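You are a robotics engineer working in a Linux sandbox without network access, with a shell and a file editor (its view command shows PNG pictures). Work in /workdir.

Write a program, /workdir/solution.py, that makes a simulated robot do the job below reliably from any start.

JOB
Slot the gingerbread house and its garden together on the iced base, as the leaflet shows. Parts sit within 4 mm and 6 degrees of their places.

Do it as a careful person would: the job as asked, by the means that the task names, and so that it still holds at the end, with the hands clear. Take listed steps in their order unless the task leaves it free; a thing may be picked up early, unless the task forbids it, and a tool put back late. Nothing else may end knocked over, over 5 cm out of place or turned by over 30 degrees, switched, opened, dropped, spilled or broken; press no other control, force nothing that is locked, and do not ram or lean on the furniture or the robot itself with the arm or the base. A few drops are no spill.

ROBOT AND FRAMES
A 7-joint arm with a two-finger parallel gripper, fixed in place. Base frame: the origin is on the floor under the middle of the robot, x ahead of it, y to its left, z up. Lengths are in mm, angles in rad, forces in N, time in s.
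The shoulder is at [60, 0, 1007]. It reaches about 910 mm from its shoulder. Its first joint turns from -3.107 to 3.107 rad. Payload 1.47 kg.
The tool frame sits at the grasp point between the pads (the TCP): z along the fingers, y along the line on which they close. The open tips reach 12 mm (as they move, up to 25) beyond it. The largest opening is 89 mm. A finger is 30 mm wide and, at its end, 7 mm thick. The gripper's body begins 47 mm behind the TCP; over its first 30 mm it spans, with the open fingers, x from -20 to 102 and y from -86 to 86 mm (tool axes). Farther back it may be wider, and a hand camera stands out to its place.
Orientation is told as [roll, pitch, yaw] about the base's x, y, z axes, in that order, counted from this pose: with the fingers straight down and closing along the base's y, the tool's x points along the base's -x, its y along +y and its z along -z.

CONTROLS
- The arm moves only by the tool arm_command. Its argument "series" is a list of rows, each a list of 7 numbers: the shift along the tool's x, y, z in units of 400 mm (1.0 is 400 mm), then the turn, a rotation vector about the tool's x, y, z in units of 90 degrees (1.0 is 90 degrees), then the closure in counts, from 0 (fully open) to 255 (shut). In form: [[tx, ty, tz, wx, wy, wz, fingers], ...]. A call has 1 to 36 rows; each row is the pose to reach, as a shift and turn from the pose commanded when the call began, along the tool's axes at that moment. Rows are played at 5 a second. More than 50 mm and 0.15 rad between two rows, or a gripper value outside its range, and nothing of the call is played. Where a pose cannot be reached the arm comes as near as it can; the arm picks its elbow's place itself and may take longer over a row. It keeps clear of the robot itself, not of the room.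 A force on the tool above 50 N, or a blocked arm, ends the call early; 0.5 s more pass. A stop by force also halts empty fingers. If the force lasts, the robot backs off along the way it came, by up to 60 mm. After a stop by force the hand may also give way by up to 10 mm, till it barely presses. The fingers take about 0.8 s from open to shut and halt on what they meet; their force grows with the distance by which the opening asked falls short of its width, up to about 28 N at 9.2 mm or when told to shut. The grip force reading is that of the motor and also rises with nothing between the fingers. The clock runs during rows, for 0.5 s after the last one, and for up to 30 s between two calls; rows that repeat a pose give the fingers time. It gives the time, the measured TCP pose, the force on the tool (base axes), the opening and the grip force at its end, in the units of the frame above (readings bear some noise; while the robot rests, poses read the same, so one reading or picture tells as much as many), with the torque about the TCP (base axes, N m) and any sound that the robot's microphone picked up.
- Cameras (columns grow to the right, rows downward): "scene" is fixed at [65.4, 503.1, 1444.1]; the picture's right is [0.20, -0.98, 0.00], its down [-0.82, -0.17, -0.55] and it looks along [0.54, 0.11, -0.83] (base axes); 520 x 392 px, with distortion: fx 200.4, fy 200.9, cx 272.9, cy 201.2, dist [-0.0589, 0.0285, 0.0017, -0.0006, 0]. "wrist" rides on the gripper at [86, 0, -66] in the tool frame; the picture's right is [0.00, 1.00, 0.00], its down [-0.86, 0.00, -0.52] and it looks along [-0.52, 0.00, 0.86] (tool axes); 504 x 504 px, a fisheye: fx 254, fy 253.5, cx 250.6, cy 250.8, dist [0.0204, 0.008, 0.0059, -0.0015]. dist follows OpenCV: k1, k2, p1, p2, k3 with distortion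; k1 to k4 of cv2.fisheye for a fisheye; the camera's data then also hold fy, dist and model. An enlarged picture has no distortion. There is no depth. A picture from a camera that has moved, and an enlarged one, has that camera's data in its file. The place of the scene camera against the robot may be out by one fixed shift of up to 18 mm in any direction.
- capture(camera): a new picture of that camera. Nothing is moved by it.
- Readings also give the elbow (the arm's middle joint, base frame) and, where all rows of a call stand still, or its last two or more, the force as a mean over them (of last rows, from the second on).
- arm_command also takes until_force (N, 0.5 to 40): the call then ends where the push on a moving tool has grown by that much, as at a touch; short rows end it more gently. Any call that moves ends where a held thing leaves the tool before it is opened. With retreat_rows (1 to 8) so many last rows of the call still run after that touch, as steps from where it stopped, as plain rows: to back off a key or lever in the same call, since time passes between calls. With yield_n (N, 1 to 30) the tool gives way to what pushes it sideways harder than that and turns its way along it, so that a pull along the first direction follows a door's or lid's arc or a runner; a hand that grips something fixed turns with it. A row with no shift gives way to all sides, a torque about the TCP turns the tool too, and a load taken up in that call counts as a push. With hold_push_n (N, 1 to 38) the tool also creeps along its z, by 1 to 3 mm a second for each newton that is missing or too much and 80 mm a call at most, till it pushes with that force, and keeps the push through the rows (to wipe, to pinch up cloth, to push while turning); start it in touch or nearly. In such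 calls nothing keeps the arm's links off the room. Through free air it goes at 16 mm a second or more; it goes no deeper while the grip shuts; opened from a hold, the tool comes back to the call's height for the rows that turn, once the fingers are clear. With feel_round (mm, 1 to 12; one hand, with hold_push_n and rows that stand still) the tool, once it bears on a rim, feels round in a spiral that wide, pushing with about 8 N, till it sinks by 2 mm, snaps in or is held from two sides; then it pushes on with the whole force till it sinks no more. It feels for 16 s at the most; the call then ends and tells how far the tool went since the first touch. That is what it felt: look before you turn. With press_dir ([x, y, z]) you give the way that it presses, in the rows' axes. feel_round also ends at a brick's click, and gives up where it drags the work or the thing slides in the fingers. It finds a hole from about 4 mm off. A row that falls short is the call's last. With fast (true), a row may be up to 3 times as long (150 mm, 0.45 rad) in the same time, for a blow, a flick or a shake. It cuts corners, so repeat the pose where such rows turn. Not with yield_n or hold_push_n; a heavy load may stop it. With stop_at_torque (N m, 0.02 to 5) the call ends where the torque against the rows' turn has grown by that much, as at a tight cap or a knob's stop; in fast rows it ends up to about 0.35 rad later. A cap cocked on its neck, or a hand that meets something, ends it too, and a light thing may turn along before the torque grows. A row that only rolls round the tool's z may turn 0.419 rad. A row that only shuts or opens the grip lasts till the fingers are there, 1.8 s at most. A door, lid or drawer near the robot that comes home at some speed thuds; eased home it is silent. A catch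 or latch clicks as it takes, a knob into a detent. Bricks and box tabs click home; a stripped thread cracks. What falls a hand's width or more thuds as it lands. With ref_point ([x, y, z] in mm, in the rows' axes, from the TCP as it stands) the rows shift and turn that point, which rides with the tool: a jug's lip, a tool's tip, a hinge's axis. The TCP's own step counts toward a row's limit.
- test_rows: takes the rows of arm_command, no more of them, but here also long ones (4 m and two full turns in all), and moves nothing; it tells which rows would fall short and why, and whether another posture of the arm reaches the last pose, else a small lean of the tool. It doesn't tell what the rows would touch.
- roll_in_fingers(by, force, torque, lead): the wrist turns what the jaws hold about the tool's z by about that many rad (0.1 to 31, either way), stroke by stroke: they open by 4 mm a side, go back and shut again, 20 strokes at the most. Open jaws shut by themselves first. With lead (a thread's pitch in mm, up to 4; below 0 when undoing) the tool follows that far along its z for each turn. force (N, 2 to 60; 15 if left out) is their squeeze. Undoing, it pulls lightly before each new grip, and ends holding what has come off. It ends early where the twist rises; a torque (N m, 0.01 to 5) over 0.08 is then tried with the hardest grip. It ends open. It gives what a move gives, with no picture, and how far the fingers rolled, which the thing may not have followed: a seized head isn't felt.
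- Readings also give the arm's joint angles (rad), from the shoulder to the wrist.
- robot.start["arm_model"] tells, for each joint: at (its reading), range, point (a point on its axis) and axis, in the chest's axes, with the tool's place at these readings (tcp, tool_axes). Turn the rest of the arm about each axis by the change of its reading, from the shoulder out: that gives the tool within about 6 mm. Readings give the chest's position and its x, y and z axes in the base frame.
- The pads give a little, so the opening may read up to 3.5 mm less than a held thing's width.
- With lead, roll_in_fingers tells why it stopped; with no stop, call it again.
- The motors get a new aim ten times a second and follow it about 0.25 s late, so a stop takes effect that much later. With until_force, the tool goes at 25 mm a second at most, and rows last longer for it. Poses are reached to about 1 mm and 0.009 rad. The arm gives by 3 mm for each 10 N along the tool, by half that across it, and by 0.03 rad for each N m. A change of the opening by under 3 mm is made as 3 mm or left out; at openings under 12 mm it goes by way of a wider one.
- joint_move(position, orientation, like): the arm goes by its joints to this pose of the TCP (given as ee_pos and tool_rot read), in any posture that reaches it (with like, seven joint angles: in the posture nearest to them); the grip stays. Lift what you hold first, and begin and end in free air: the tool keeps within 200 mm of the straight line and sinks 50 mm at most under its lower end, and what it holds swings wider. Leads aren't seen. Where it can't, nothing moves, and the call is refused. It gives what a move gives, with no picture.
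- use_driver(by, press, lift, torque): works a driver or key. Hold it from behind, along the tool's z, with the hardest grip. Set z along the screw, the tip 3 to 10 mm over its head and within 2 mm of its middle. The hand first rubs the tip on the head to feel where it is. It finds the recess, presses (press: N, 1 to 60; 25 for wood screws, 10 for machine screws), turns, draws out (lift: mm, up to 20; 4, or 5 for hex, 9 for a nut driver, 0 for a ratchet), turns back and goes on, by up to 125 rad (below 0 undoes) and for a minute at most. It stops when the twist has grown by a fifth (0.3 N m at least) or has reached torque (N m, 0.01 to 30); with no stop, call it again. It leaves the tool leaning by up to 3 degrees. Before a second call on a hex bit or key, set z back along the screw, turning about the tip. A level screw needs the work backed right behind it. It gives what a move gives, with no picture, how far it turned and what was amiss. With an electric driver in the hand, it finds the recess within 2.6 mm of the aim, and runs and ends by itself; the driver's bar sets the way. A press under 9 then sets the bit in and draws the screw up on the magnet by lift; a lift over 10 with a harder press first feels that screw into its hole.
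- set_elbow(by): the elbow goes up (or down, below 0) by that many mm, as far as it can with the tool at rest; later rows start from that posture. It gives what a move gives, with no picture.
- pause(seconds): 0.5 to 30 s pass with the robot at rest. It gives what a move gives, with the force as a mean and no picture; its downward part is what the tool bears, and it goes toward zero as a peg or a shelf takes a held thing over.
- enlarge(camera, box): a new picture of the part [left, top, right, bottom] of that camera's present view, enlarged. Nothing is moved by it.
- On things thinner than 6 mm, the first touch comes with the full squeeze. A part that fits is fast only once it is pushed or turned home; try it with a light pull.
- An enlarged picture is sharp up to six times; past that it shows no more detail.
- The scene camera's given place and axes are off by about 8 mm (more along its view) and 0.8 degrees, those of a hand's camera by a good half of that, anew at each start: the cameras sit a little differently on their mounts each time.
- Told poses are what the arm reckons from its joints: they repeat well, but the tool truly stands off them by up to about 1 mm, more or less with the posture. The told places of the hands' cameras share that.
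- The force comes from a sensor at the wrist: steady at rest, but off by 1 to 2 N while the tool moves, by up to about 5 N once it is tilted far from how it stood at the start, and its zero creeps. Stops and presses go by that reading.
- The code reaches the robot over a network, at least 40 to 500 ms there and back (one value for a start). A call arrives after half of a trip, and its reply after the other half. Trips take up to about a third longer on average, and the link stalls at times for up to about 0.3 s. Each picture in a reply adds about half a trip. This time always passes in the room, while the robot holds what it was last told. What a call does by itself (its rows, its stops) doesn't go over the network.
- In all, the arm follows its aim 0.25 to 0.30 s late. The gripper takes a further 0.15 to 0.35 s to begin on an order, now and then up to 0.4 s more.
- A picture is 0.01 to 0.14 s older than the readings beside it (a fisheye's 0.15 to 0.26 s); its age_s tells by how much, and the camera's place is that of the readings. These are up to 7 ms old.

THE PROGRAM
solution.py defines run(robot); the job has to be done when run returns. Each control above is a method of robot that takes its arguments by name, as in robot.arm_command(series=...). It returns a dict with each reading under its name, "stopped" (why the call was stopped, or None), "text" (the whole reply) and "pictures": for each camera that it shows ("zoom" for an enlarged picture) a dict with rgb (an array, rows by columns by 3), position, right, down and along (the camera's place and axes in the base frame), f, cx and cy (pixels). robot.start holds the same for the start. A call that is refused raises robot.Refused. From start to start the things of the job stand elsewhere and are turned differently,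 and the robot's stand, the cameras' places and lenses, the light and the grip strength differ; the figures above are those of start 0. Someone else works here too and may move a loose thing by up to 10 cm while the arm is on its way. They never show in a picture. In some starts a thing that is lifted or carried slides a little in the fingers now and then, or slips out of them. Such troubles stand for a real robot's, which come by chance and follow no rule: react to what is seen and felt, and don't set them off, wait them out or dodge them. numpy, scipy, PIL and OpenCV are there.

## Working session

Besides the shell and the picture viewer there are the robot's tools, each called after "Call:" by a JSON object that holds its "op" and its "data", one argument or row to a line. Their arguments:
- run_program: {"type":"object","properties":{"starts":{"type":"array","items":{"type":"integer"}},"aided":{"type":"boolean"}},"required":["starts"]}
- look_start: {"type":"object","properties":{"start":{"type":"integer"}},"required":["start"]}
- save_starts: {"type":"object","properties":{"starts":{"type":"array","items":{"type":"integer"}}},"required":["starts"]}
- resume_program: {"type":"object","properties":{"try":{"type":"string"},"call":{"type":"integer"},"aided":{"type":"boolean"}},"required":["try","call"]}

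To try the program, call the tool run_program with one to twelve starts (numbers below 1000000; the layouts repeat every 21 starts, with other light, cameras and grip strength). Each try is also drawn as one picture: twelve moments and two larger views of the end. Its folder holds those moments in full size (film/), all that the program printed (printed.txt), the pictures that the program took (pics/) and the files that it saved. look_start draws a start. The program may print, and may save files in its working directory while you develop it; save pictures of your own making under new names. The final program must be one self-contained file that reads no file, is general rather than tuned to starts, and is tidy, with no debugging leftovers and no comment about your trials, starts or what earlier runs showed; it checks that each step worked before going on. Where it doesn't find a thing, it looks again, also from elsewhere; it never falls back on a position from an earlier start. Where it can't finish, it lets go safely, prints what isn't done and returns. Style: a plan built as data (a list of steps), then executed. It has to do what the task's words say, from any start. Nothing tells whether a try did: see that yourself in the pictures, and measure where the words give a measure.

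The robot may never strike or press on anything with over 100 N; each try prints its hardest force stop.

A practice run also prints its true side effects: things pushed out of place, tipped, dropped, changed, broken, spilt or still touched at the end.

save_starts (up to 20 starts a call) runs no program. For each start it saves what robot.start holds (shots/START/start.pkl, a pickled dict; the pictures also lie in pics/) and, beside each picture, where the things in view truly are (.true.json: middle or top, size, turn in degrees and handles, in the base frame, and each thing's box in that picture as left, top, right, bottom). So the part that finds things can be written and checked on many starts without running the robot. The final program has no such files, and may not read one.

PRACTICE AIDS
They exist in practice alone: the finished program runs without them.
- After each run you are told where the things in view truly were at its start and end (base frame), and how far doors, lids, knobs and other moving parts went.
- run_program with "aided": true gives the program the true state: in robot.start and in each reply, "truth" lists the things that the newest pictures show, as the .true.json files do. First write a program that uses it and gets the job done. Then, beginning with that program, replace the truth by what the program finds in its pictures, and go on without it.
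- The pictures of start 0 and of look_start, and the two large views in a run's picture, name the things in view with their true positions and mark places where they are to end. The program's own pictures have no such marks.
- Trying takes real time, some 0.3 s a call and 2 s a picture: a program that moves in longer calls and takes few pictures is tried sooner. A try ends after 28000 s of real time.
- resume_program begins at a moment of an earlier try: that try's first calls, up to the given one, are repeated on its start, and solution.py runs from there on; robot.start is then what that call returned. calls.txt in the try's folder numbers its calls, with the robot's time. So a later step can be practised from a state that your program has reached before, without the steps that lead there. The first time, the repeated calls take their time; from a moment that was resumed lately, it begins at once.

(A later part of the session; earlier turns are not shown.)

```bash
cd /workdir; ls; wc -l src/*.py; cat build.sh; cat dev/hooks.py
```

```text
__pycache__
build.sh
dev
dev.log
mont.py
pics
runs
shots
solution.py
src
start0
v
   119 src/00_head.py
   184 src/10_solids.py
   126 src/20_shapes.py
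   122 src/30_views.py
   146 src/40_fit.py
   238 src/45_search.py
   238 src/50_arm.py
   224 src/60_plan.py
   280 src/65_grips.py
   551 src/70_scene.py
   180 src/75_insert.py
   286 src/80_build.py
  2694 total
#!/bin/bash
# build.sh [extra files appended]
cat /workdir/src/[0-9]*.py "$@" > /workdir/solution.py


# ---- development hooks ----
import pickle, traceback, time as _time
np.set_printoptions(precision=2, suppress=True, linewidth=200)
DEV = dict(n=0, t=0.0, truth={}, log=open('dev.log', 'w'))
def LOG(*a):
    print('%6.1f' % DEV['t'], *a, file=DEV['log'], flush=True)
def dg(s): return np.r_[s[:3], s[3:] / DEG]
def _draw(view, outlines):
    im = np.ascontiguousarray(view.picture['rgb'][..., ::-1]).copy()
    for o in outlines:
        if o.view is not view: continue
        u = view.project(carry(o.body.pose, o.points)); m = o.matched()
        for p, g in zip(u, m):
            cv2.circle(im, tuple(np.clip(np.round(p * 4), -9999, 9999).astype(int).tolist()), 4, (255, 255, 0) if g > .3 else (255, 0, 255), -1, cv2.LINE_AA, 2)
    return cv2.resize(im, (504, 504 * im.shape[0] // im.shape[1]))
_fit = Fit.__init__
def _fit2(self, views, bodies, free, scenery, reach, priors=None):
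    before = {f: f.local for f in free}; t0 = _time.process_time()
    DEV['n'] += 1
    _fit(self, views, bodies, free, scenery, reach, priors)
    ims = [_draw(v, self.outlines) for v in views[:4]]; h = max(i.shape[0] for i in ims)
    cv2.imwrite('fit%03d.jpg' % DEV['n'], np.hstack([np.pad(i, ((0, h - i.shape[0]), (0, 0), (0, 0))) for i in ims]), [1, 88])
    sup = ' '.join('%s %d/%.2f' % (b.name.replace(' ', '_'), *self.support(b)) for b in bodies if self.support(b)[0] > 0 or b in free or b.parent in free and type(b.parent) is Hold)
    LOG('  fit%03d' % DEV['n'], '%.1fs' % (_time.process_time() - t0), sup[:230])
    for f in list(free)[:3]:
        LOG('       ', getattr(f, 'name', type(f).__name__), dg(between(before[f], f.local)), ('IH %s' % dg(between(f.first, f.local))) if type(f) is Hold else '')
Fit.__init__ = _fit2
_vote = vote
def vote(views, pattern, *a, **k):
    s, T = _vote(views, pattern, *a, **k); LOG('  vote', len(views), len(pattern), '%.2f' % s, T[:2, 3], '%.0f' % (bearing(T[:, 0]) / DEG)); return s, T
_take = Arm.take
def _take2(self, reply, aim=None):
    DEV['t'] = reply['t']; DEV['reply'] = reply; _take(self, reply, aim)
    if self.stopped: LOG('  STOP', str(self.stopped)[:70], reply['ft_force'], 'w', self.opening)
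    elif aim is not None and apart(aim, self.pose)[0] > 3: LOG('  SHORT', dg(between(aim, self.pose)), self.joints, reply['text'][-150:].replace('\n', ' '))
Arm.take = _take2
_choose = choose_transfer
def choose_transfer(k, part, *a):
    t0 = _time.process_time(); tr = _choose(k, part, *a)
    LOG('  grip', None if tr is None else (tr.grip[:3, 3].round(), tr.grip[:3, 0].round(1), 'lean %.0f %.0f cost %.1f' % (lean_of(part.pose @ tr.grip) / DEG, lean_of(tr.place.goal() @ tr.grip) / DEG, tr.cost), 'w', tr.width, 'to', carry(inverse(DEV['B'].base.pose), tr.place.position).round()), '%.1fs' % (_time.process_time() - t0)); return tr
def _wrap(cls, name, after=None):
    f = getattr(cls, name)
    def g(self, *a, **k):
        r = f(self, *a, **k); after(self, a, k, r); return r
    setattr(cls, name, g)
def _held(arm):
    B = DEV['B']
    for p in B.scene.parts:
        if p.rides_on(arm.tool):
            return min((dg(between(B.base.pose @ p.step.place @ y, p.pose)) for y in p.kind.symmetries), key=lambda s: abs(s[3:]).max())
_wrap(Arm, 'follow', lambda s, a, k, r: k.get('until_force') and LOG('  guarded', r, _held(s), DEV['reply']['ft_force']))
_wrap(Arm, 'settle', lambda s, a, k, r: LOG('  settle', _held(s)))
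_wrap(Arm, 'fingers', lambda s, a, k, r: s.grip_force > 1 and s.opening > 3 and LOG('  closed', s.opening, 'F', DEV['reply']['grip_force'], 'joints', s.joints))
_wrap(Scene, 'measure_held', lambda s, a, k, r: LOG('  held', _held(s.mover.arm), 'IH', dg(between(a[0].parent.first, a[0].parent.local)).round(1), 'w', s.mover.arm.opening, _truth(a[0])))
_wrap(Scene, 'examine', lambda s, a, k, r: LOG('  examined', r, min((dg(between(s.base.pose @ a[0].step.place @ y, a[0].pose)) for y in a[0].kind.symmetries), key=lambda s: abs(s[3:]).max()).round(1), _truth(a[0])))
_wrap(Scene, 'oddities', lambda s, a, k, r: LOG('  oddities', np.round(r[:6]).tolist()))
_wrap(Scene, 'recognise', lambda s, a, k, r: LOG('  RECOGNISE', r, a[1].round(), a[0].middle.round(1), a[0].pose[2, :3], _truth(a[0])))
_wrap(Builder, 'way_up', lambda s, a, k, r: LOG('  way_up', r))
_wrap(Scene, 'find_nose', lambda s, a, k, r: LOG('  nose', r, a[0].position, a[0].pose[:3, 2], '%.1f' % (bearing(a[0].pose[:, 0]) / DEG)))
_wrap(Builder, 'drag', lambda s, a, k, r: LOG('  dragged, off goal', dg(between(a[1], a[0].pose))))
_wrap(Insertion, 'probe', lambda s, a, k, r: LOG('  PROBE', a[0], 'at', dg(s.error()), 'F', r[0], 'end %.1f' % s.far_end(*r)))
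_route = Mover.route
def _route2(self, goal):
    t0 = _time.process_time(); r = _route(self, goal)
    if len(r) > 1: LOG('  route', (r[0][:3, 3] - self.arm.pose[:3, 3]).round(), (r[-2][:3, 3] - goal[:3, 3]).round(), '%.1fs' % (_time.process_time() - t0))
    return r
Mover.route = _route2
_adv = Builder.advance
def _adv2(self, part):
    if DEV.get('cur') is not part:
        LOG('MOVE', part.name); DEV['cur'] = part
    if not part.rides_on(self.arm.tool): _dump(self)
    _adv(self, part)
    if self.sits(part): LOG('DONE', part.name, min((dg(between(self.base.pose @ part.step.place @ y, part.pose)) for y in part.kind.symmetries), key=lambda s: abs(s[3:]).max()), 'rounds', part.rounds)
Builder.advance = _adv2
_wrap(Insertion, 'sound', lambda s, a, k, r: LOG('  SOUNDED', r, 'IH', dg(between(s.hold.first, s.hold.local)).round(1)))
_wrap(Insertion, 'feel_down', lambda s, a, k, r: a[2][1] == 5 and LOG('  felt', r, '%.1f' % s.level()))
_wrap(Mover, 'untangle', lambda s, a, k, r: LOG('  UNTANGLED', s.arm.joints))
_wrap(Scene, 'misfits', lambda s, a, k, r: LOG('  misfits', a[0].name, [p.name for p in r]))
_wrap(Builder, 'inspect', lambda s, a, k, r: LOG('  inspected', a[0].name, s.sits(a[0])))
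_wrap(Planner, 'slide', lambda s, a, k, r: LOG('  SLIDE plan', r and (dg(between(a[0].pose, r.place.pose)).round(), 'lean %.0f' % (lean_of(a[0].pose @ r.grip) / DEG))))
_wrap(Builder, 'slide', lambda s, a, k, r: LOG('  SLID, off goal', dg(between(a[1].place.pose, a[0].pose)).round(1)))
_wrap(Arm, 'send', lambda s, a, k, r: k.get('hold_push_n') and LOG('  pushed', r, len(a[0]), s.pose[:3, 3], s.wrench[0]))
_trouble = Trouble.__init__
def _trouble2(self, *a):
    LOG('TROUBLE', *a); _trouble(self, *a)
Trouble.__init__ = _trouble2
_init = Builder.__init__
def _init2(self, robot): DEV['B'] = self; _init(self, robot)
Builder.__init__ = _init2
_run = run
def run(robot):
    try: _run(robot)
    except Exception as e:
        LOG(traceback.format_exc()); print('EXC', repr(e))
_elbow = Arm.raise_elbow
def _elbow2(self):
    q, t = self.joints, DEV['t']; _elbow(self); LOG('  elbow', q, self.joints, '%.1fs' % (DEV['t'] - t))
Arm.raise_elbow = _elbow2
_wrap(Arm, 'jump', lambda s, a, k, r: LOG('  jump', r, s.joints))
def pack(v): return dict(pic=v.picture, cam='wrist' if v.camera is DEV['B'].scene.eyes.cameras['wrist'] else 'scene', carrier=v.carrier.local, hand=v.hand.local, w=round(DEV['B'].arm.opening))
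DEV['looks'] = []
def _look_after(s, a, k, v):
    B = DEV['B']
    DEV['looks'].append(dict(cam=a[0], carrier=v.carrier.local, hand=v.hand.local, w=round(s.arm.opening), t=DEV['t'], fit=DEV['n'] + 1, camlocal=v.camera.local, gains=v.camera.gains,
                             bodies=[(b.name, b.pose, getattr(b.parent, 'name', None if b.parent is None else 'held')) for b in B.scene.bodies]))
    pickle.dump(DEV['looks'], open('looks.pkl', 'wb'))
_wrap(Eyes, 'look', _look_after)

def _truth(p):
    """the true middle in the part's believed frame, and true yaw and tilt"""
    c = carry(p.pose, p.shape.centre); key = p.name.split()[-1]
    ts = [x for x in DEV['truth'] if key in x['name'] and np.linalg.norm(np.array(x['centre']) - c) < 30]
    if not ts: return ''
    x = min(ts, key=lambda x: np.linalg.norm(np.array(x['centre']) - c))
    return 'TRUE %s yaw %.1f tilt %s' % (carry(inverse(p.pose), x['centre']).round(1) - p.shape.centre.round(1), (x['yaw'] - bearing(p.pose[:, 0]) / DEG + 90) % 180 - 90, x['tilt'])
class _Spy:
    def __init__(s, r): s.r = r
    def note(s, x): DEV['truth'] = x.get('truth', []) + [t for t in DEV['truth'] if DEV.get('tt') == DEV['t']]; DEV['tt'] = DEV['t']; return x
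    def capture(s, **k): return s.note(s.r.capture(**k))
    def enlarge(s, **k): return s.note(s.r.enlarge(**k))
_wrap(Eyes, '__init__', lambda s, a, k, r: setattr(s, 'robot', _Spy(s.robot)))
_wrap(Scene, 'measure', lambda s, a, k, r: LOG('  measured', r, _truth(a[0])))

# ---- resuming ----
DEV['calls'] = 0; DEV['states'] = []
class _Robot:
    def __init__(s, r):
        s._r, s.start, s.Refused = r, dict(r.start), r.Refused
        if 'STATE' in globals():
            s.start.update(STATE['start']); DEV['calls'] = STATE['call']
            s.start['pictures'] = {k: s.capture(camera=k)['pictures'][k] for k in ('scene', 'wrist')}
    def __getattr__(s, name):
        f = getattr(s._r, name)
        def g(**k):
            DEV['calls'] += 1; r = f(**k)
            if 'sound' in r['text'].lower() or 'hear' in r['text'].lower(): LOG('  SOUND', [l for l in r['text'].split('\n') if 'sound' in l.lower() or 'hear' in l.lower()])
            return r
        return g
_run2 = run
def run(robot): _run2(_Robot(robot))
def _dump(B):
    s = B.arm.robot.start
    DEV['states'].append(dict(t=DEV['t'], call=DEV['calls'], start={k: s[k] for k in ('arm_model', 'chest axes', 'chest position')},
        cams={k: (c.local, c.gains) for k, c in B.scene.eyes.cameras.items()},
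        bodies=[(b.name, b.pose, getattr(b.parent, 'name', None)) for b in B.scene.bodies]))
    pickle.dump(DEV['states'], open('states.pkl', 'wb'))
def _restore(self):
    sc = self.scene; named = {b.name: b for b in sc.parts + list(sc.boards.values()) + [sc.table, sc.leaflet]}
    for k, (T, g) in STATE['cams'].items(): sc.eyes.cameras[k].local, sc.eyes.cameras[k].gains = T, g
    for n, T, p in STATE['bodies']: named[n].put(T)
    for n, T, p in STATE['bodies']:
        named[n].put(T, named.get(p)); sc.know(named[n])
if 'STATE' in globals(): Builder.prepare = _restore

def _work_on(self):
    """as work_off, but goes on after a step has failed"""
    P = self.scene.parts; failed = DEV.setdefault('failed', [])
    needs = {3: (0, 1), 4: (0, 1), 6: (0, 1, 3, 4), 7: (0, 1, 3, 4), 8: (0, 1, 3, 4, 6, 7), 11: (9,), 12: (10,)}
    while undone := [p for k, p in enumerate(P) if not self.sits(p) and k not in failed and k in DEV.get('only', range(17)) and not set(needs.get(k, ())) & set(failed)]:
        part = max(undone, key=lambda part: part.rides_on(self.arm.tool)); part.rounds += 1
        if part.rounds > self.ROUNDS:
            LOG('FAILED', part.name); print('FAILED', part.name); failed.append(P.index(part))
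            if part.rides_on(self.arm.tool): self.withdraw()
        else: self.advance(part)
    LOG('INSPECT')
Builder.work_off = _work_on
Builder.ROUNDS = 10
_insp = Builder.inspect
Builder.inspect = lambda s, p: p in s.scene.bodies and (p.parent or s.sits(p)) and _insp(s, p)

class _TimeUp(BaseException): pass
DEV['limit'] = 2300
_take3 = Arm.take
def _take4(self, reply, aim=None):
    _take3(self, reply, aim)
    if DEV['t'] > DEV['limit'] + (STATE['t'] if 'STATE' in globals() and 't' in STATE else 0): raise _TimeUp()
Arm.take = _take4
_run3 = run
def run(robot):
    try: _run3(robot)
    except _TimeUp: LOG('TIME UP'); print('TIME UP')
```

```bash
cd /workdir; cat src/65_grips.py
```

```text
# ---------------------------------------------------------------------------------------------
# Choosing a grip
# ---------------------------------------------------------------------------------------------

# A transfer: the tool's pose on the part, the part's width there, and the place to which it is to go.
Transfer = namedtuple("Transfer", "grip width place cost")

STANDOFF = 45.0
PAD = 15.0


def gap_for(width):
    """The opening with which the fingers pass a part of that width."""
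    return int(min(89, width + 10))


def grip_costs(shape, poses, pinch):
    """How poorly the pads hold a shape from each of the tool's poses: infinite where they can't."""
    cell, width = 1.5 if pinch.skims else 3, pinch.width
    pads = np.array(list(product(np.arange(cell / 2 - PAD, PAD, cell), (-0.5, 0.5), -np.arange(1.2, 38, cell))))
    points = pads * (1, width, 1) + Z * fingertip(width)
    touched = carry_many(poses, points)
    gaps = shape.distance(touched)
    touch = (gaps < 1.0) * (1 if pinch.skims else ramp(-pads[:, 2], -1, 12))
    area = cell ** 2 * np.minimum(touch[:, pads[:, 1] < 0].sum(1), touch[:, pads[:, 1] > 0].sum(1))
    share = touch / (touch.sum(1, keepdims=True) + 1e-9)
    lever = np.abs((share * touched[..., 0]).sum(1) - shape.points[:, 0].mean())
    part = carry_many(np.linalg.inv(poses), shape.points[::8])
    unfit = (hand(gap_for(width))[1].distance(part).min(1) < 1) | (gaps.min(1) < -0.6) | (area < 4 * cell)
    return (2 * np.log(900 / np.clip(area, 1, 900)) + lever / 20 + np.abs(share @ points[:, 0]) / 15
            + 1.5 * ramp(-part[..., 0].mean(1), 0, 15) + np.where(unfit, np.inf, 0))


def approaches(shape, pinch):
    """The tool's poses, in the part's frame, that make the pinch."""
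    point, axis, width = pinch[:3]
    if pinch.skims:
        frames = [pose(np.c_[np.cross(side * axis, down), side * axis, down], point + (shape.high[1] - 0.5 + more) * down)
                  for side in (1, -1) for down in (Y, -Y) for more in (0, 5)]
        leans = [shift(x) @ turn(Y, angle * DEG) @ shift(np.sign(angle) * PAD)
                 for angle in range(-65, 66, 5) if abs(angle) > 10 for x in (-2, 0, 2)]
        moves = leans + [shift(x) for x in (-10.5, -5, 0, 5, 10.5)]
    else:
        across = unit(np.cross(axis, -Z if abs(axis[2]) < 0.9 else X))
        frames = [pose(np.c_[side * across, side * axis, np.cross(across, axis)], point) for side in (1, -1)]
        bites = [(0, 12)] if width < 10 else list(product((-10, -5, 0, 5, 10), (2, 5, 8, 12, 16, 20)))
        moves = [turn(Y, angle * DEG) @ shift(-offset, 0, bite) for angle in range(0, 360, 10) for offset, bite in bites]
    return (np.array(frames)[:, None] @ np.array(moves) @ shift(z=-fingertip(width))).reshape(-1, 4, 4)


@lru_cache(maxsize=None)
def grips_of(kind):
    """Every way to hold a part: the tool's poses in the part's frame, the widths, the costs, and which are makeshift."""
    found = []
    for pinch in kind.pinches:
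        poses = approaches(kind.shape, pinch)
        costs = pinch.cost + grip_costs(kind.shape, poses, pinch)
        columns = poses, np.full(len(poses), float(pinch.width)), costs, np.full(len(poses), pinch.makeshift)
        found.append([column[costs < np.inf] for column in columns])
    return [np.concatenate(column) for column in zip(*found)]


def lean_of(poses):
    return np.arccos(np.clip(-poses[..., 2, 2], -1, 1))


def leaning(poses):
    """What it costs to lean the hand so."""
    return np.where(lean_of(poses) < 66 * DEG, (lean_of(poses) / (32 * DEG)) ** 2, np.inf)


def crowding(room):
    """What it costs to pass things with so little room."""
    return np.where(room < 1.5, np.inf, 3 * ramp(-room, -6, -1.5) ** 2)


def repeating(poses, vain):
    """What it costs to come with the fingers much as they came in vain before."""
    offsets = np.linalg.norm(poses[:, :3, 2:] - vain[:3, 2:], axis=1)
    return 8 * ramp(-offsets @ (40, 1), -30, -8)


def stubbing(poses, width, bodies, least):
    """Infinite where a fingertip would have less than that room as it closes on that width."""
    corners = np.array(list(product((-PAD, 0, PAD), (-1, 1), (0, -10))))
    tips = carry_many(poses, np.concatenate([corners * (1, opening / 2 + 4, 1) + Z * fingertip(opening)
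                                             for opening in (width, gap_for(width))]))
    middle, stubbed = tips.mean((0, 1)), np.zeros(len(poses), bool)
    for body in bodies:
        if body.shape.distance(carry(inverse(body.pose), [middle]), 200)[0] < 200:
            stubbed |= body.shape.distance(carry(inverse(body.pose), tips), 2).min(1) < least
    return np.where(stubbed, np.inf, 0)


def choose_transfer(kinematics, part, places, scenery, limit):
    """The best grip, under a limit of cost, that takes the part from where it is to one of the places, or None.

    At a part that lies loose the fingertips may all but touch the ground.
    """
    grips, widths, own_costs, poor = grips_of(part.kind)
    others, alone = [body for body in scenery if body is not part], [Body("", part.shape, np.eye(4))]
    best = Transfer(None, None, None, limit)
    for place, width in product(places, np.unique(widths)):
        fingers = hand(gap_for(width))[1]
        ends, loose = (part.pose, place.goal()), (part.parent is None, place.parent is None)
        raised = (shift(z=25) @ part.pose, place.goal(level=place.entry + 10))
        eased = [shift(z=3 * lies) @ T for T, lies in zip(ends, loose)]
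        quick = [lambda g: sum(leaning(T @ g) for T in ends),
                 lambda g: sum(kinematics.strain(np.array([T @ g, U @ g, T @ g @ shift(z=-STANDOFF)])).max(0)
                               for T, U in zip(ends, raised))]
        quick += [lambda g, T=T: repeating(part.pose @ g, T) for T in part.vain_grips]
        quick += [lambda g, T=T, lies=lies: stubbing(T @ g, width, others, 0 if lies else 1.5)
                  for T, lies in zip(ends, loose)]
        thorough = [lambda g: crowding(3 * clearance(fingers, g, alone, 2))]
        thorough += [lambda g, T=T: crowding(clearance(fingers, T @ g, others, 6)) for T in eased]
        thorough += [lambda g, T=T: kinematics.postures(T @ g)[1] - kinematics.strain(T @ g) for T in ends]
        thorough += [lambda g, T=T: np.where(kinematics.postures(T @ g @ shift(z=-STANDOFF))[1] < np.inf, 0, np.inf)
                     for T in ends]
        thorough += [lambda g, T=T, back=back: crowding(2 * clearance(fingers, T @ g @ shift(z=-back), others, 3))
                     for T in ends for back in (STANDOFF / 2, STANDOFF)]
        costs = np.where(poor & (place.parent is not None), np.inf, own_costs)

        def sift(rest, checks):
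            for check in checks:
                if len(rest):
                    costs[rest] += check(grips[rest])
                    rest = rest[costs[rest] < best.cost]
            return rest[np.argsort(costs[rest])]

        hopeful = sift(np.flatnonzero((widths == width) & (costs < best.cost)), quick)[:1500]
        for batch in np.array_split(hopeful, len(hopeful) // 25 + 1):
            for k in sift(batch[costs[batch] < best.cost], thorough)[:1]:
                best = Transfer(grips[k], width, place, costs[k])
    return best if best.place else None


class Planner:
    """Chooses where a part goes next: to its place or, where no grip suits both ends, somewhere on the way."""

    EASY, AWKWARD = 3.0, 30.0

    def __init__(self, scene):
        self.scene, self.base, self.kinematics = scene, scene.base, scene.mover.kinematics

    def best(self, part, places, limit=np.inf):
        return choose_transfer(self.kinematics, part, places, self.scene.bodies, limit)

    def best_from(self, T, part, places, limit=np.inf):
        """The best transfer if the part lay loose at another pose."""
        before = part.local, part.parent
        part.put(T)
        transfer = self.best(part, places, limit)
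        part.local, part.parent = before
        return transfer

    def is_free(self, part, place):
        others = [other for other in self.scene.parts if other is not part and other in self.scene.bodies]
        return clearance(part.shape, place.goal(), others, 4)[0] > 3

    def own_places(self, part, turns=None):
        step, kind = part.step, part.kind
        return [Place(self.base.pose @ step.place @ T, self.base, step.entry, kind.window) for T in turns or kind.symmetries]

    def spare_places(self, part):
        """Where the part can stand to be gripped anew: turned round in its own hole, propped up, or in a spare slot."""
        if part.kind in (SNOWMEN, CANES):
            angles = sorted([*range(-150, 0, 30), *range(30, 181, 30)], key=abs)
            places = self.own_places(part, [turn(Z, angle * DEG) for angle in angles])
        elif part.kind is GABLES:
            places = [Place(self.base.pose @ foot, None, 0, stance=stance @ T)
                      for (foot, stance), T in product(PROPS, EITHER_WAY)]
        else:
            places = [Place(self.base.pose @ slot @ T, self.base, DEPTH, (4, 0.5), stood(part.shape, stance))
                      for slot, T, stance in product(SPARE_SLOTS, EITHER_WAY, part.kind.stances)]
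        return [place for place in places if self.is_free(part, place)]

    def onward(self, part):
        """The transfer to the part's place, or the one to a spare place if the two legs cost less."""
        own = self.own_places(part)
        best = self.best(part, own)
        least = best.cost if best else np.inf
        for k, place in enumerate(self.spare_places(part) if part.parent is None else []):
            first = self.best(part, [place], least - self.EASY)
            if first:
                second = self.best_from(place.goal() @ part.kind.settles, part, own, least - first.cost)
                total = first.cost + (second.cost if second else self.AWKWARD + k)
                if total < least:
                    best, least = first, total
        return best

    def clearings(self, part):
        """Points on the boards with room for the part, the roomiest first."""
        others = [body for body in self.scene.bodies if body is not part and isinstance(body, Part)]
        points = np.concatenate([carry(board.pose, [
            (x, y, 0) for x, y in product(*np.linspace(board.shape.low + 40, board.shape.high - 40, 9).T[:2])])
            for board in self.scene.boards.values()])
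        room = np.min([body.shape.distance(carry(inverse(body.pose), points + 5 * Z), 20)
                       + ramp(np.linalg.norm(points - body.middle, axis=1) - body.shape.radius, 0, 100) * 100
                       for body in others], 0)
        score = room - 0.1 * np.linalg.norm(points - part.middle, axis=1) - 0.3 * np.abs(
            np.linalg.norm(points[:, :2] - self.kinematics.points[1, :2], axis=1) - 480)
        chosen = []
        for point in points[np.argsort(-score)]:
            if all(np.linalg.norm(point - other) > 70 for other in chosen):
                chosen.append(point)
        return chosen[:6]

    def aside(self, part):
        """A transfer that lays the part down somewhere clear, so that it can go on from there."""
        fallback, rests = None, sorted(part.kind.rests, key=lambda rest: -rest[2, :3] @ part.pose[2, :3])
        for point, rest in product(self.clearings(part), rests[:6]):
            inward = bearing(-self.kinematics.outward(point))
            top = rest[:3, 0 if part.kind is WALLS else 2]
            for angle in (0, 30, -30, 60, -60, 90, -90, 180):
                place = Place(spot(*point, inward - bearing(top) + angle * DEG), None, 0, stance=stood(part.shape, rest))
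                transfer = self.best(part, [place]) if self.is_free(part, place) else None
                if transfer and self.would_go_on(part, place.goal()):
                    return transfer
                fallback = fallback or transfer
        return fallback

    def would_go_on(self, part, T):
        return self.best_from(T, part, self.own_places(part) + self.spare_places(part)) is not None

    def can_be_taken(self, part, T):
        return self.best_from(T, part, [Place(T, None, 0)]) is not None

    def slide(self, part):
        """How to slide a loose part, under the fingertips, to where it can be gripped; or None."""
        if part.parent:
            return None
        boards, floor = self.scene.boards.values(), carry(part.pose, part.shape.points)[:, 2].min()
        things = [body for body in self.scene.bodies if body is not part and around(body, 0)[:, 2].max() > floor + 3]
        moves = np.concatenate([circle(radius, count=32) for radius in (12, 24, 40, 65, 100, 140)])
        goals = np.array([shift(*move) @ part.pose for move in moves])
        middles = carry_many(goals, part.shape.centre[None])[:, 0]
        under = (middles * (1, 1, 0) + (floor - 2) * Z)[:, None] + np.c_[circle(15, count=6), np.zeros(6)]
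        borne = np.any([body.shape.distance(carry(inverse(body.pose), under), 9).max(1) < 4.5
                        for body in [self.scene.table, *boards]], 0)
        astray = np.min([board.shape.distance(carry(inverse(board.pose), middles), 300) for board in boards], 0)
        reach = np.linalg.norm(middles[:, :2] - self.kinematics.points[1, :2], axis=1)
        costs = (np.linalg.norm(moves, axis=1) / 10 + astray / 8 + 30 * ramp(reach, 620, 820)
                 - clearance(part.shape, goals, things, 20) + np.where(borne, 0, np.inf))
        room, found = min(clearance(part.shape, part.pose, things, 1)[0], 1) - 0.8, []
        for k in np.argsort(costs)[:np.isfinite(costs).sum()]:
            way = np.array(steps_through([part.pose, goals[k]], 8, 0.1))
            if clearance(part.shape, way, things, 1).min() > room and (press := self.press(part, way)):
                found.append(Transfer(*press, Place(goals[k], None, 0), costs[k]))
                if self.can_be_taken(part, goals[k]):
                    return found[-1]
                if len(found) == 20:
                    break
        return found[0] if found else None

    def press(self, part, way):
        """A pose of the tool on a part, with the fingertips on top, from which it can follow a way; and the opening.

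        On a flat face the fingertips stand apart. None if there is no such pose.
        """
        points = carry(part.pose, part.shape.points)
        top, ring = points[:, 2].max(), np.c_[circle(12, count=6), np.zeros(6)]
        spots = [part.middle + part.pose[:3, :3] @ (x, 0, z) for x, z in product((-30, -15, 0, 15, 30), repeat=2)]
        spots = [point for point in spots if part.level_side() is not None
                 and part.shape.distance(carry(inverse(part.pose), point + ring)).max() < 0]
        opening = 16 if spots else 4
        spots = spots or [min(points[points[:, 2] > top - 1], key=lambda point: np.linalg.norm(point - part.middle))]
        poses = np.array([shift(x, y, top) @ tool_turn(yaw * DEG) @ turn(Y, lean * DEG)
                          @ shift(np.sign(lean) * PAD, 0, -fingertip(opening))
                          for x, y, _ in spots for yaw in range(0, 360, 15) for lean in (0, 20, -20, 40, -40)])
        grips, others = inverse(part.pose) @ poses, [body for body in self.scene.bodies if body is not part]
        costs = leaning(poses) + np.linalg.norm(poses[:, :2, 3] - part.middle[:2], axis=1) / 30
        costs += np.maximum(self.kinematics.strain(shift(z=25) @ poses), self.kinematics.strain(way[-1] @ grips))
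        for k in np.argsort(costs)[:min(200, np.isfinite(costs).sum())]:
            path = np.r_[[poses[k] @ shift(z=-STANDOFF), poses[k]], way[::-1] @ grips[k]]
            if all(clearance(hand(opening)[1], T, others, 4)[0] > 3.5 for T in path):
                if self.kinematics.postures(path[1:3])[1].max() < 6:
                    return grips[k], opening
        return None
```

```bash
cd /workdir; cat src/80_build.py
```

```text
# ---------------------------------------------------------------------------------------------
# Doing the steps
# ---------------------------------------------------------------------------------------------

class Builder:
    """Carries out the plan.

    The arm goes on for about the overrun before a drop is felt.
    """

    ROUNDS, OVERRUN = 16, 70.0

    def __init__(self, robot):
        self.arm = Arm(robot)
        self.kinematics = self.arm.kinematics
        self.mover = Mover(self.arm, [])
        self.scene = Scene(Eyes(robot, self.arm), self.mover)
        self.planner, self.base = Planner(self.scene), self.scene.base

    def prepare(self):
        self.arm.fingers(gap_for(THICK))
        views = self.scene.survey()
        for part in self.scene.parts:
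            if part.step.board is None:
                self.scene.find(part, views)
        with suppress(Trouble):
            self.draw_rack_near()

    def draw_rack_near(self):
        """Pulls the rack round a little by one of its parts, if its far parts are hard to reach."""
        rack, kinematics = self.scene.boards["rack"], self.kinematics
        load = self.scene.load(rack)
        others = [body for body in self.scene.bodies if body not in load and body is not self.scene.table]
        far = [part for part in load[1:] if part.kind in (WALLS, GABLES)]
        middle = shift(*RACK.centre)

        def moved(x, y, degrees):
            return rack.pose @ middle @ spot(x, y, 0, degrees * DEG) @ inverse(middle)

        def effort(x, y, degrees):
            total = 3 * any((x, y, degrees)) + np.hypot(x, y) / 30 + abs(degrees) / 15
            for part in far:
                grips, widths, costs, _ = grips_of(part.kind)
                usual = (grips[:, 2, 2] < -0.7) & (widths == THICK)
                poses = moved(x, y, degrees) @ part.local @ grips[usual]
                total += np.min(costs[usual] + 2 * leaning(poses) + 2 * kinematics.strain(shift(z=25) @ poses))
            return total

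        shifts = [(0, 0)] + [tuple(point) for radius in (20, 38) for point in circle(radius, 0, 0, 7, np.pi, 2 * np.pi)]
        moves = sorted(((*point, degrees) for point in shifts for degrees in range(-21, 22, 7)),
                       key=lambda move: effort(*move))
        for move in moves[:moves.index((0, 0, 0))]:
            way = steps_through([rack.pose, moved(*move)], 8, 0.05)
            if clearance(RACK, way, others, 7).min() >= min(6, clearance(RACK, rack.pose, others, 7)[0] - 1):
                return self.drag(rack, way[-1])

    def drag(self, board, goal):
        """Slides a board over the table by a part that stands in it."""
        for handle in [part for part in self.scene.load(board)[1:] if part.kind is FENCES]:
            transfer = self.planner.best(handle, [Place(handle.pose, board, 0)])
            if transfer:
                grip = self.grasp(handle, transfer).grip
                way = steps_through([board.pose, goal], 2, 0.01)
                self.arm.follow([T @ handle.local @ grip for T in way], step=3, swing=0.02, until_force=25)
                board.local = self.arm.pose @ inverse(handle.local @ grip)
                self.let_go(transfer.width)
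                return self.scene.find_board(board, self.scene.measure_board)

    def approach(self, part, grip, opening):
        """Looks at the part on the way to it, and brings the fingers to it."""
        arm = self.arm
        arm.fingers(opening)
        for back, closely in ((2.5 * STANDOFF, False), (STANDOFF, True)):
            T = part.pose @ grip @ shift(z=-back)
            if self.kinematics.postures(T)[1][0] > 8 or self.mover.room(T)[0] < 3:
                T = part.pose @ grip @ shift(z=-STANDOFF)
            try:
                self.mover.travel(T)
            except Trouble:
                part.vain_grips.append(part.pose @ grip)
                raise
            if not self.scene.measure(part, closely):
                raise Trouble(f"the {part.name} isn't where it was")
        T, gently = part.pose @ grip, 0 if part.parent else 7
        if arm.follow([T @ shift(z=4 - STANDOFF), T @ shift(z=-gently)], step=4.5, until_force=4.5) and gently:
            arm.follow([T], step=1.2, until_force=3)
        if apart(arm.pose, T)[0] > (4 if gently else 2.5):
            part.vain_grips.append(T)
            self.back_off()
            raise Trouble(f"the fingers met something at the {part.name}")

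    def slide(self, part, transfer):
        """Presses the fingertips on a part and draws it over the ground."""
        arm = self.arm
        self.approach(part, transfer.grip, transfer.width)
        move = transfer.place.pose @ inverse(part.pose)
        way = steps_through([arm.aim, shift(z=-move[2, 3]) @ move @ arm.aim], 2.5, 0.03)
        held = inverse(arm.pose) @ part.pose
        for rows in [[arm.aim] * 8] + [way[k:k + 30] for k in range(0, len(way), 30)]:
            height = shift(z=arm.aim[2, 3] - rows[0][2, 3])
            if not arm.send([height @ T for T in rows], hold_push_n=6, press_dir=(-Z @ arm.aim[:3, :3]).tolist()):
                break
        there = arm.pose @ held
        part.put(shift(z=part.position[2] - there[2, 3]) @ there)
        self.back_off()
        if not self.scene.examine(part):
            raise Trouble(f"the {part.name} didn't slide along")

    def grasp(self, part, transfer):
        """Closes the fingers on the part. Returns the transfer as gripped."""
        arm = self.arm
        self.approach(part, transfer.grip, gap_for(transfer.width))
        lean = np.arctan2(*part.pose[2, 1:3])
        if part.parent and transfer.width < 10 and DEG < abs(lean) < 12 * DEG:
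            part.local = part.local @ shift(z=5) @ turn(X, -lean) @ shift(z=-5)
            arm.follow([part.pose @ transfer.grip], step=3, swing=0.04, until_force=4.5)
        off = between(part.pose @ transfer.grip, arm.pose) * (1, 0, 1, 0, 1, 0)
        arm.pinch(transfer.width, part.kind.squeeze + 4 * ramp(transfer.width, 20, 60))
        if not arm.holds(transfer.width):
            part.vain_grips.append(arm.pose)
            self.let_go(transfer.width)
            raise Trouble(f"the fingers missed the {part.name}")
        return transfer._replace(grip=transfer.grip @ twist(off))

    def back_off(self):
        self.arm.follow([self.arm.aim @ shift(z=-STANDOFF)], step=10)

    def let_go(self, width):
        self.arm.fingers(gap_for(width))
        self.back_off()

    def is_covered(self, part):
        """Tells whether a part of a later step is in place over this one."""
        later = [other for other in self.scene.parts[self.scene.parts.index(part) + 1:] if other.parent is self.base]
        return part.parent is self.base and clearance(part.shape, shift(z=20) @ part.pose, later, 1)[0] < -2

    def way_up(self):
        """The move that frees a loose part once it is held: straight up, or aslant from under something."""
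        def rubbing(way):
            poses = [shift(*way * distance) @ self.arm.aim for distance in range(4, 37, 4)]
            return ramp(-self.mover.room(poses, 2), -1, 2).sum() - way[2] + self.kinematics.strain(poses[-1]) / 10

        return 30 * min([Z] + [unit((x, y, z)) for z in (6, 2, 0.8, 0.2) for x, y in circle(1, count=8)], key=rubbing)

    def pick(self, part, transfer):
        """Takes the part up."""
        arm, depth = self.arm, part.step.entry if part.parent is self.base else STOCK_DEPTH
        transfer = self.grasp(part, transfer)
        origin = Place(part.pose, part.parent, depth)
        Hold(arm, part, transfer, origin)
        if not arm.follow([shift(*((depth + 9) * Z if origin.parent else self.way_up())) @ arm.aim], step=4):
            raise Trouble(f"the {part.name} didn't come up")

    def sits(self, part):
        """Tells whether the part is in its place. At first it has to be well within the tolerance."""
        there = part in self.scene.bodies and not part.rides_on(self.arm.tool)
        return there and part.error(self.base) < (0.75 if part.puts < 3 else 0.95)

    def put(self, part):
        """Sets the held part where it is to go, lets go and looks at it."""
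        hold = part.parent
        while not Insertion(self.scene, part).run():
            if not hold.lay_level:
                raise Trouble(f"the {part.name} won't go in")
            hold.place = Place(hold.origin.pose, None, 0)
        part.put(hold.place.goal() @ part.kind.settles if hold.place.parent else part.pose, self.base)
        if self.sits(part):
            part.puts += 1
        else:
            part.put(part.pose)
        self.let_go(hold.width)
        if not self.scene.examine(part, from_here=True):
            raise Trouble(f"the {part.name} isn't where it was put")
        if part.parent and not self.sits(part):
            self.scene.examine(part)

    def stands(self, part):
        """Tells whether the part stands in a board about as it should, wherever that board is now."""
        if part.parent:
            self.scene.find_board(part.parent, self.scene.measure_board)
            self.scene.know(part)
            if self.scene.examine(part):
                return True
        self.scene.forget(part)
        return False

    def recover(self, part):
        """Finds out how things stand after a trouble."""
        arm, scene = self.arm, self.scene
        if part.rides_on(arm.tool):
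            hold = part.parent
            if arm.holds(hold.width):
                return scene.find_board(self.base, scene.measure_board)
            part.put(part.pose)
            scene.forget(part)
            self.let_go(hold.width)
            back, on = ((place.goal() - part.pose)[:3, 3] * (1, 1, 0) for place in (hold.origin, hold.place))
            way_back = np.linalg.norm(back)
            fell = shift(*unit(back) * min(way_back, self.OVERRUN)) @ part.pose
            for place, close in ((hold.place, np.linalg.norm(on) < 15), (hold.origin, way_back < 2 * self.OVERRUN)):
                part.put(place.goal(), place.parent)
                if close and self.stands(part):
                    return
            part.put(fell)
        elif part in scene.bodies:
            self.stands(part)

    def inspect(self, part):
        """Looks at a part once more. What differs from before has to be seen twice."""
        sat = self.sits(part)
        if not self.is_covered(part) and not (self.scene.examine(part) and self.sits(part) == sat):
            if not self.scene.examine(part):
                self.scene.forget(part)

    def search(self, part):
        """Finds a lost part, and checks the things that it may have struck."""
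        if not self.scene.find(part):
            part.rounds += self.ROUNDS // 2
            return
        for board in self.scene.boards.values():
            if clearance(part.shape, part.pose, [board], 120)[0] < 120:
                for other in self.scene.misfits(board):
                    self.inspect(other)

    def advance(self, part):
        """Does the next thing that brings the part nearer to its place."""
        try:
            if part not in self.scene.bodies:
                self.search(part)
            elif part.rides_on(self.arm.tool):
                self.put(part)
            elif self.is_covered(part):
                raise Trouble(f"something rests on the {part.name}")
            elif transfer := self.planner.onward(part) or self.planner.aside(part):
                self.pick(part, transfer)
                self.put(part)
            elif transfer := self.planner.slide(part):
                self.slide(part, transfer)
            else:
                raise Trouble(f"no grip suits the {part.name}")
        except Trouble:
            with suppress(Trouble):
                self.recover(part)
        if self.sits(part):
            part.put(part.home(self.base) if part.error(self.base) < 0.5 else part.pose, self.base)

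    def work_off(self):
        """Works on the first step that isn't done, till all are."""
        while undone := [part for part in self.scene.parts if not self.sits(part)]:
            part = max(undone, key=lambda part: part.rides_on(self.arm.tool))
            part.rounds += 1
            if part.rounds > self.ROUNDS:
                raise Trouble(f"the {part.name} can't be put in its place")
            self.advance(part)

    def build(self):
        self.prepare()
        self.work_off()
        for part in self.scene.parts:
            self.inspect(part)
        self.work_off()

    def withdraw(self):
        """Sets down what the hand may still hold, and takes the hand clear."""
        arm, scene = self.arm, self.scene
        for part in [part for part in scene.parts if part.rides_on(arm.tool)]:
            hold = part.parent
            with suppress(Trouble):
                self.mover.travel(shift(z=hold.origin.entry + 15) @ hold.origin.pose @ inverse(part.pose) @ arm.pose)
            arm.follow([shift(z=scene.table.position[2] - arm.pose[2, 3]) @ arm.aim], step=4, until_force=3)
            part.put(part.pose)
            self.let_go(hold.width)
        with suppress(Trouble):
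            self.mover.overview(bearing(self.kinematics.outward(self.base.position)), 0)


def run(robot):
    builder = Builder(robot)
    try:
        builder.build()
    except (Trouble, robot.Refused) as trouble:
        print(f"Stopped: {trouble}.")
    left = [part.name for part in builder.scene.parts if not builder.sits(part)]
    with suppress(robot.Refused):
        builder.withdraw()
    print(f"Not in place: {', '.join(left)}." if left else "The house and its garden are built.")
```

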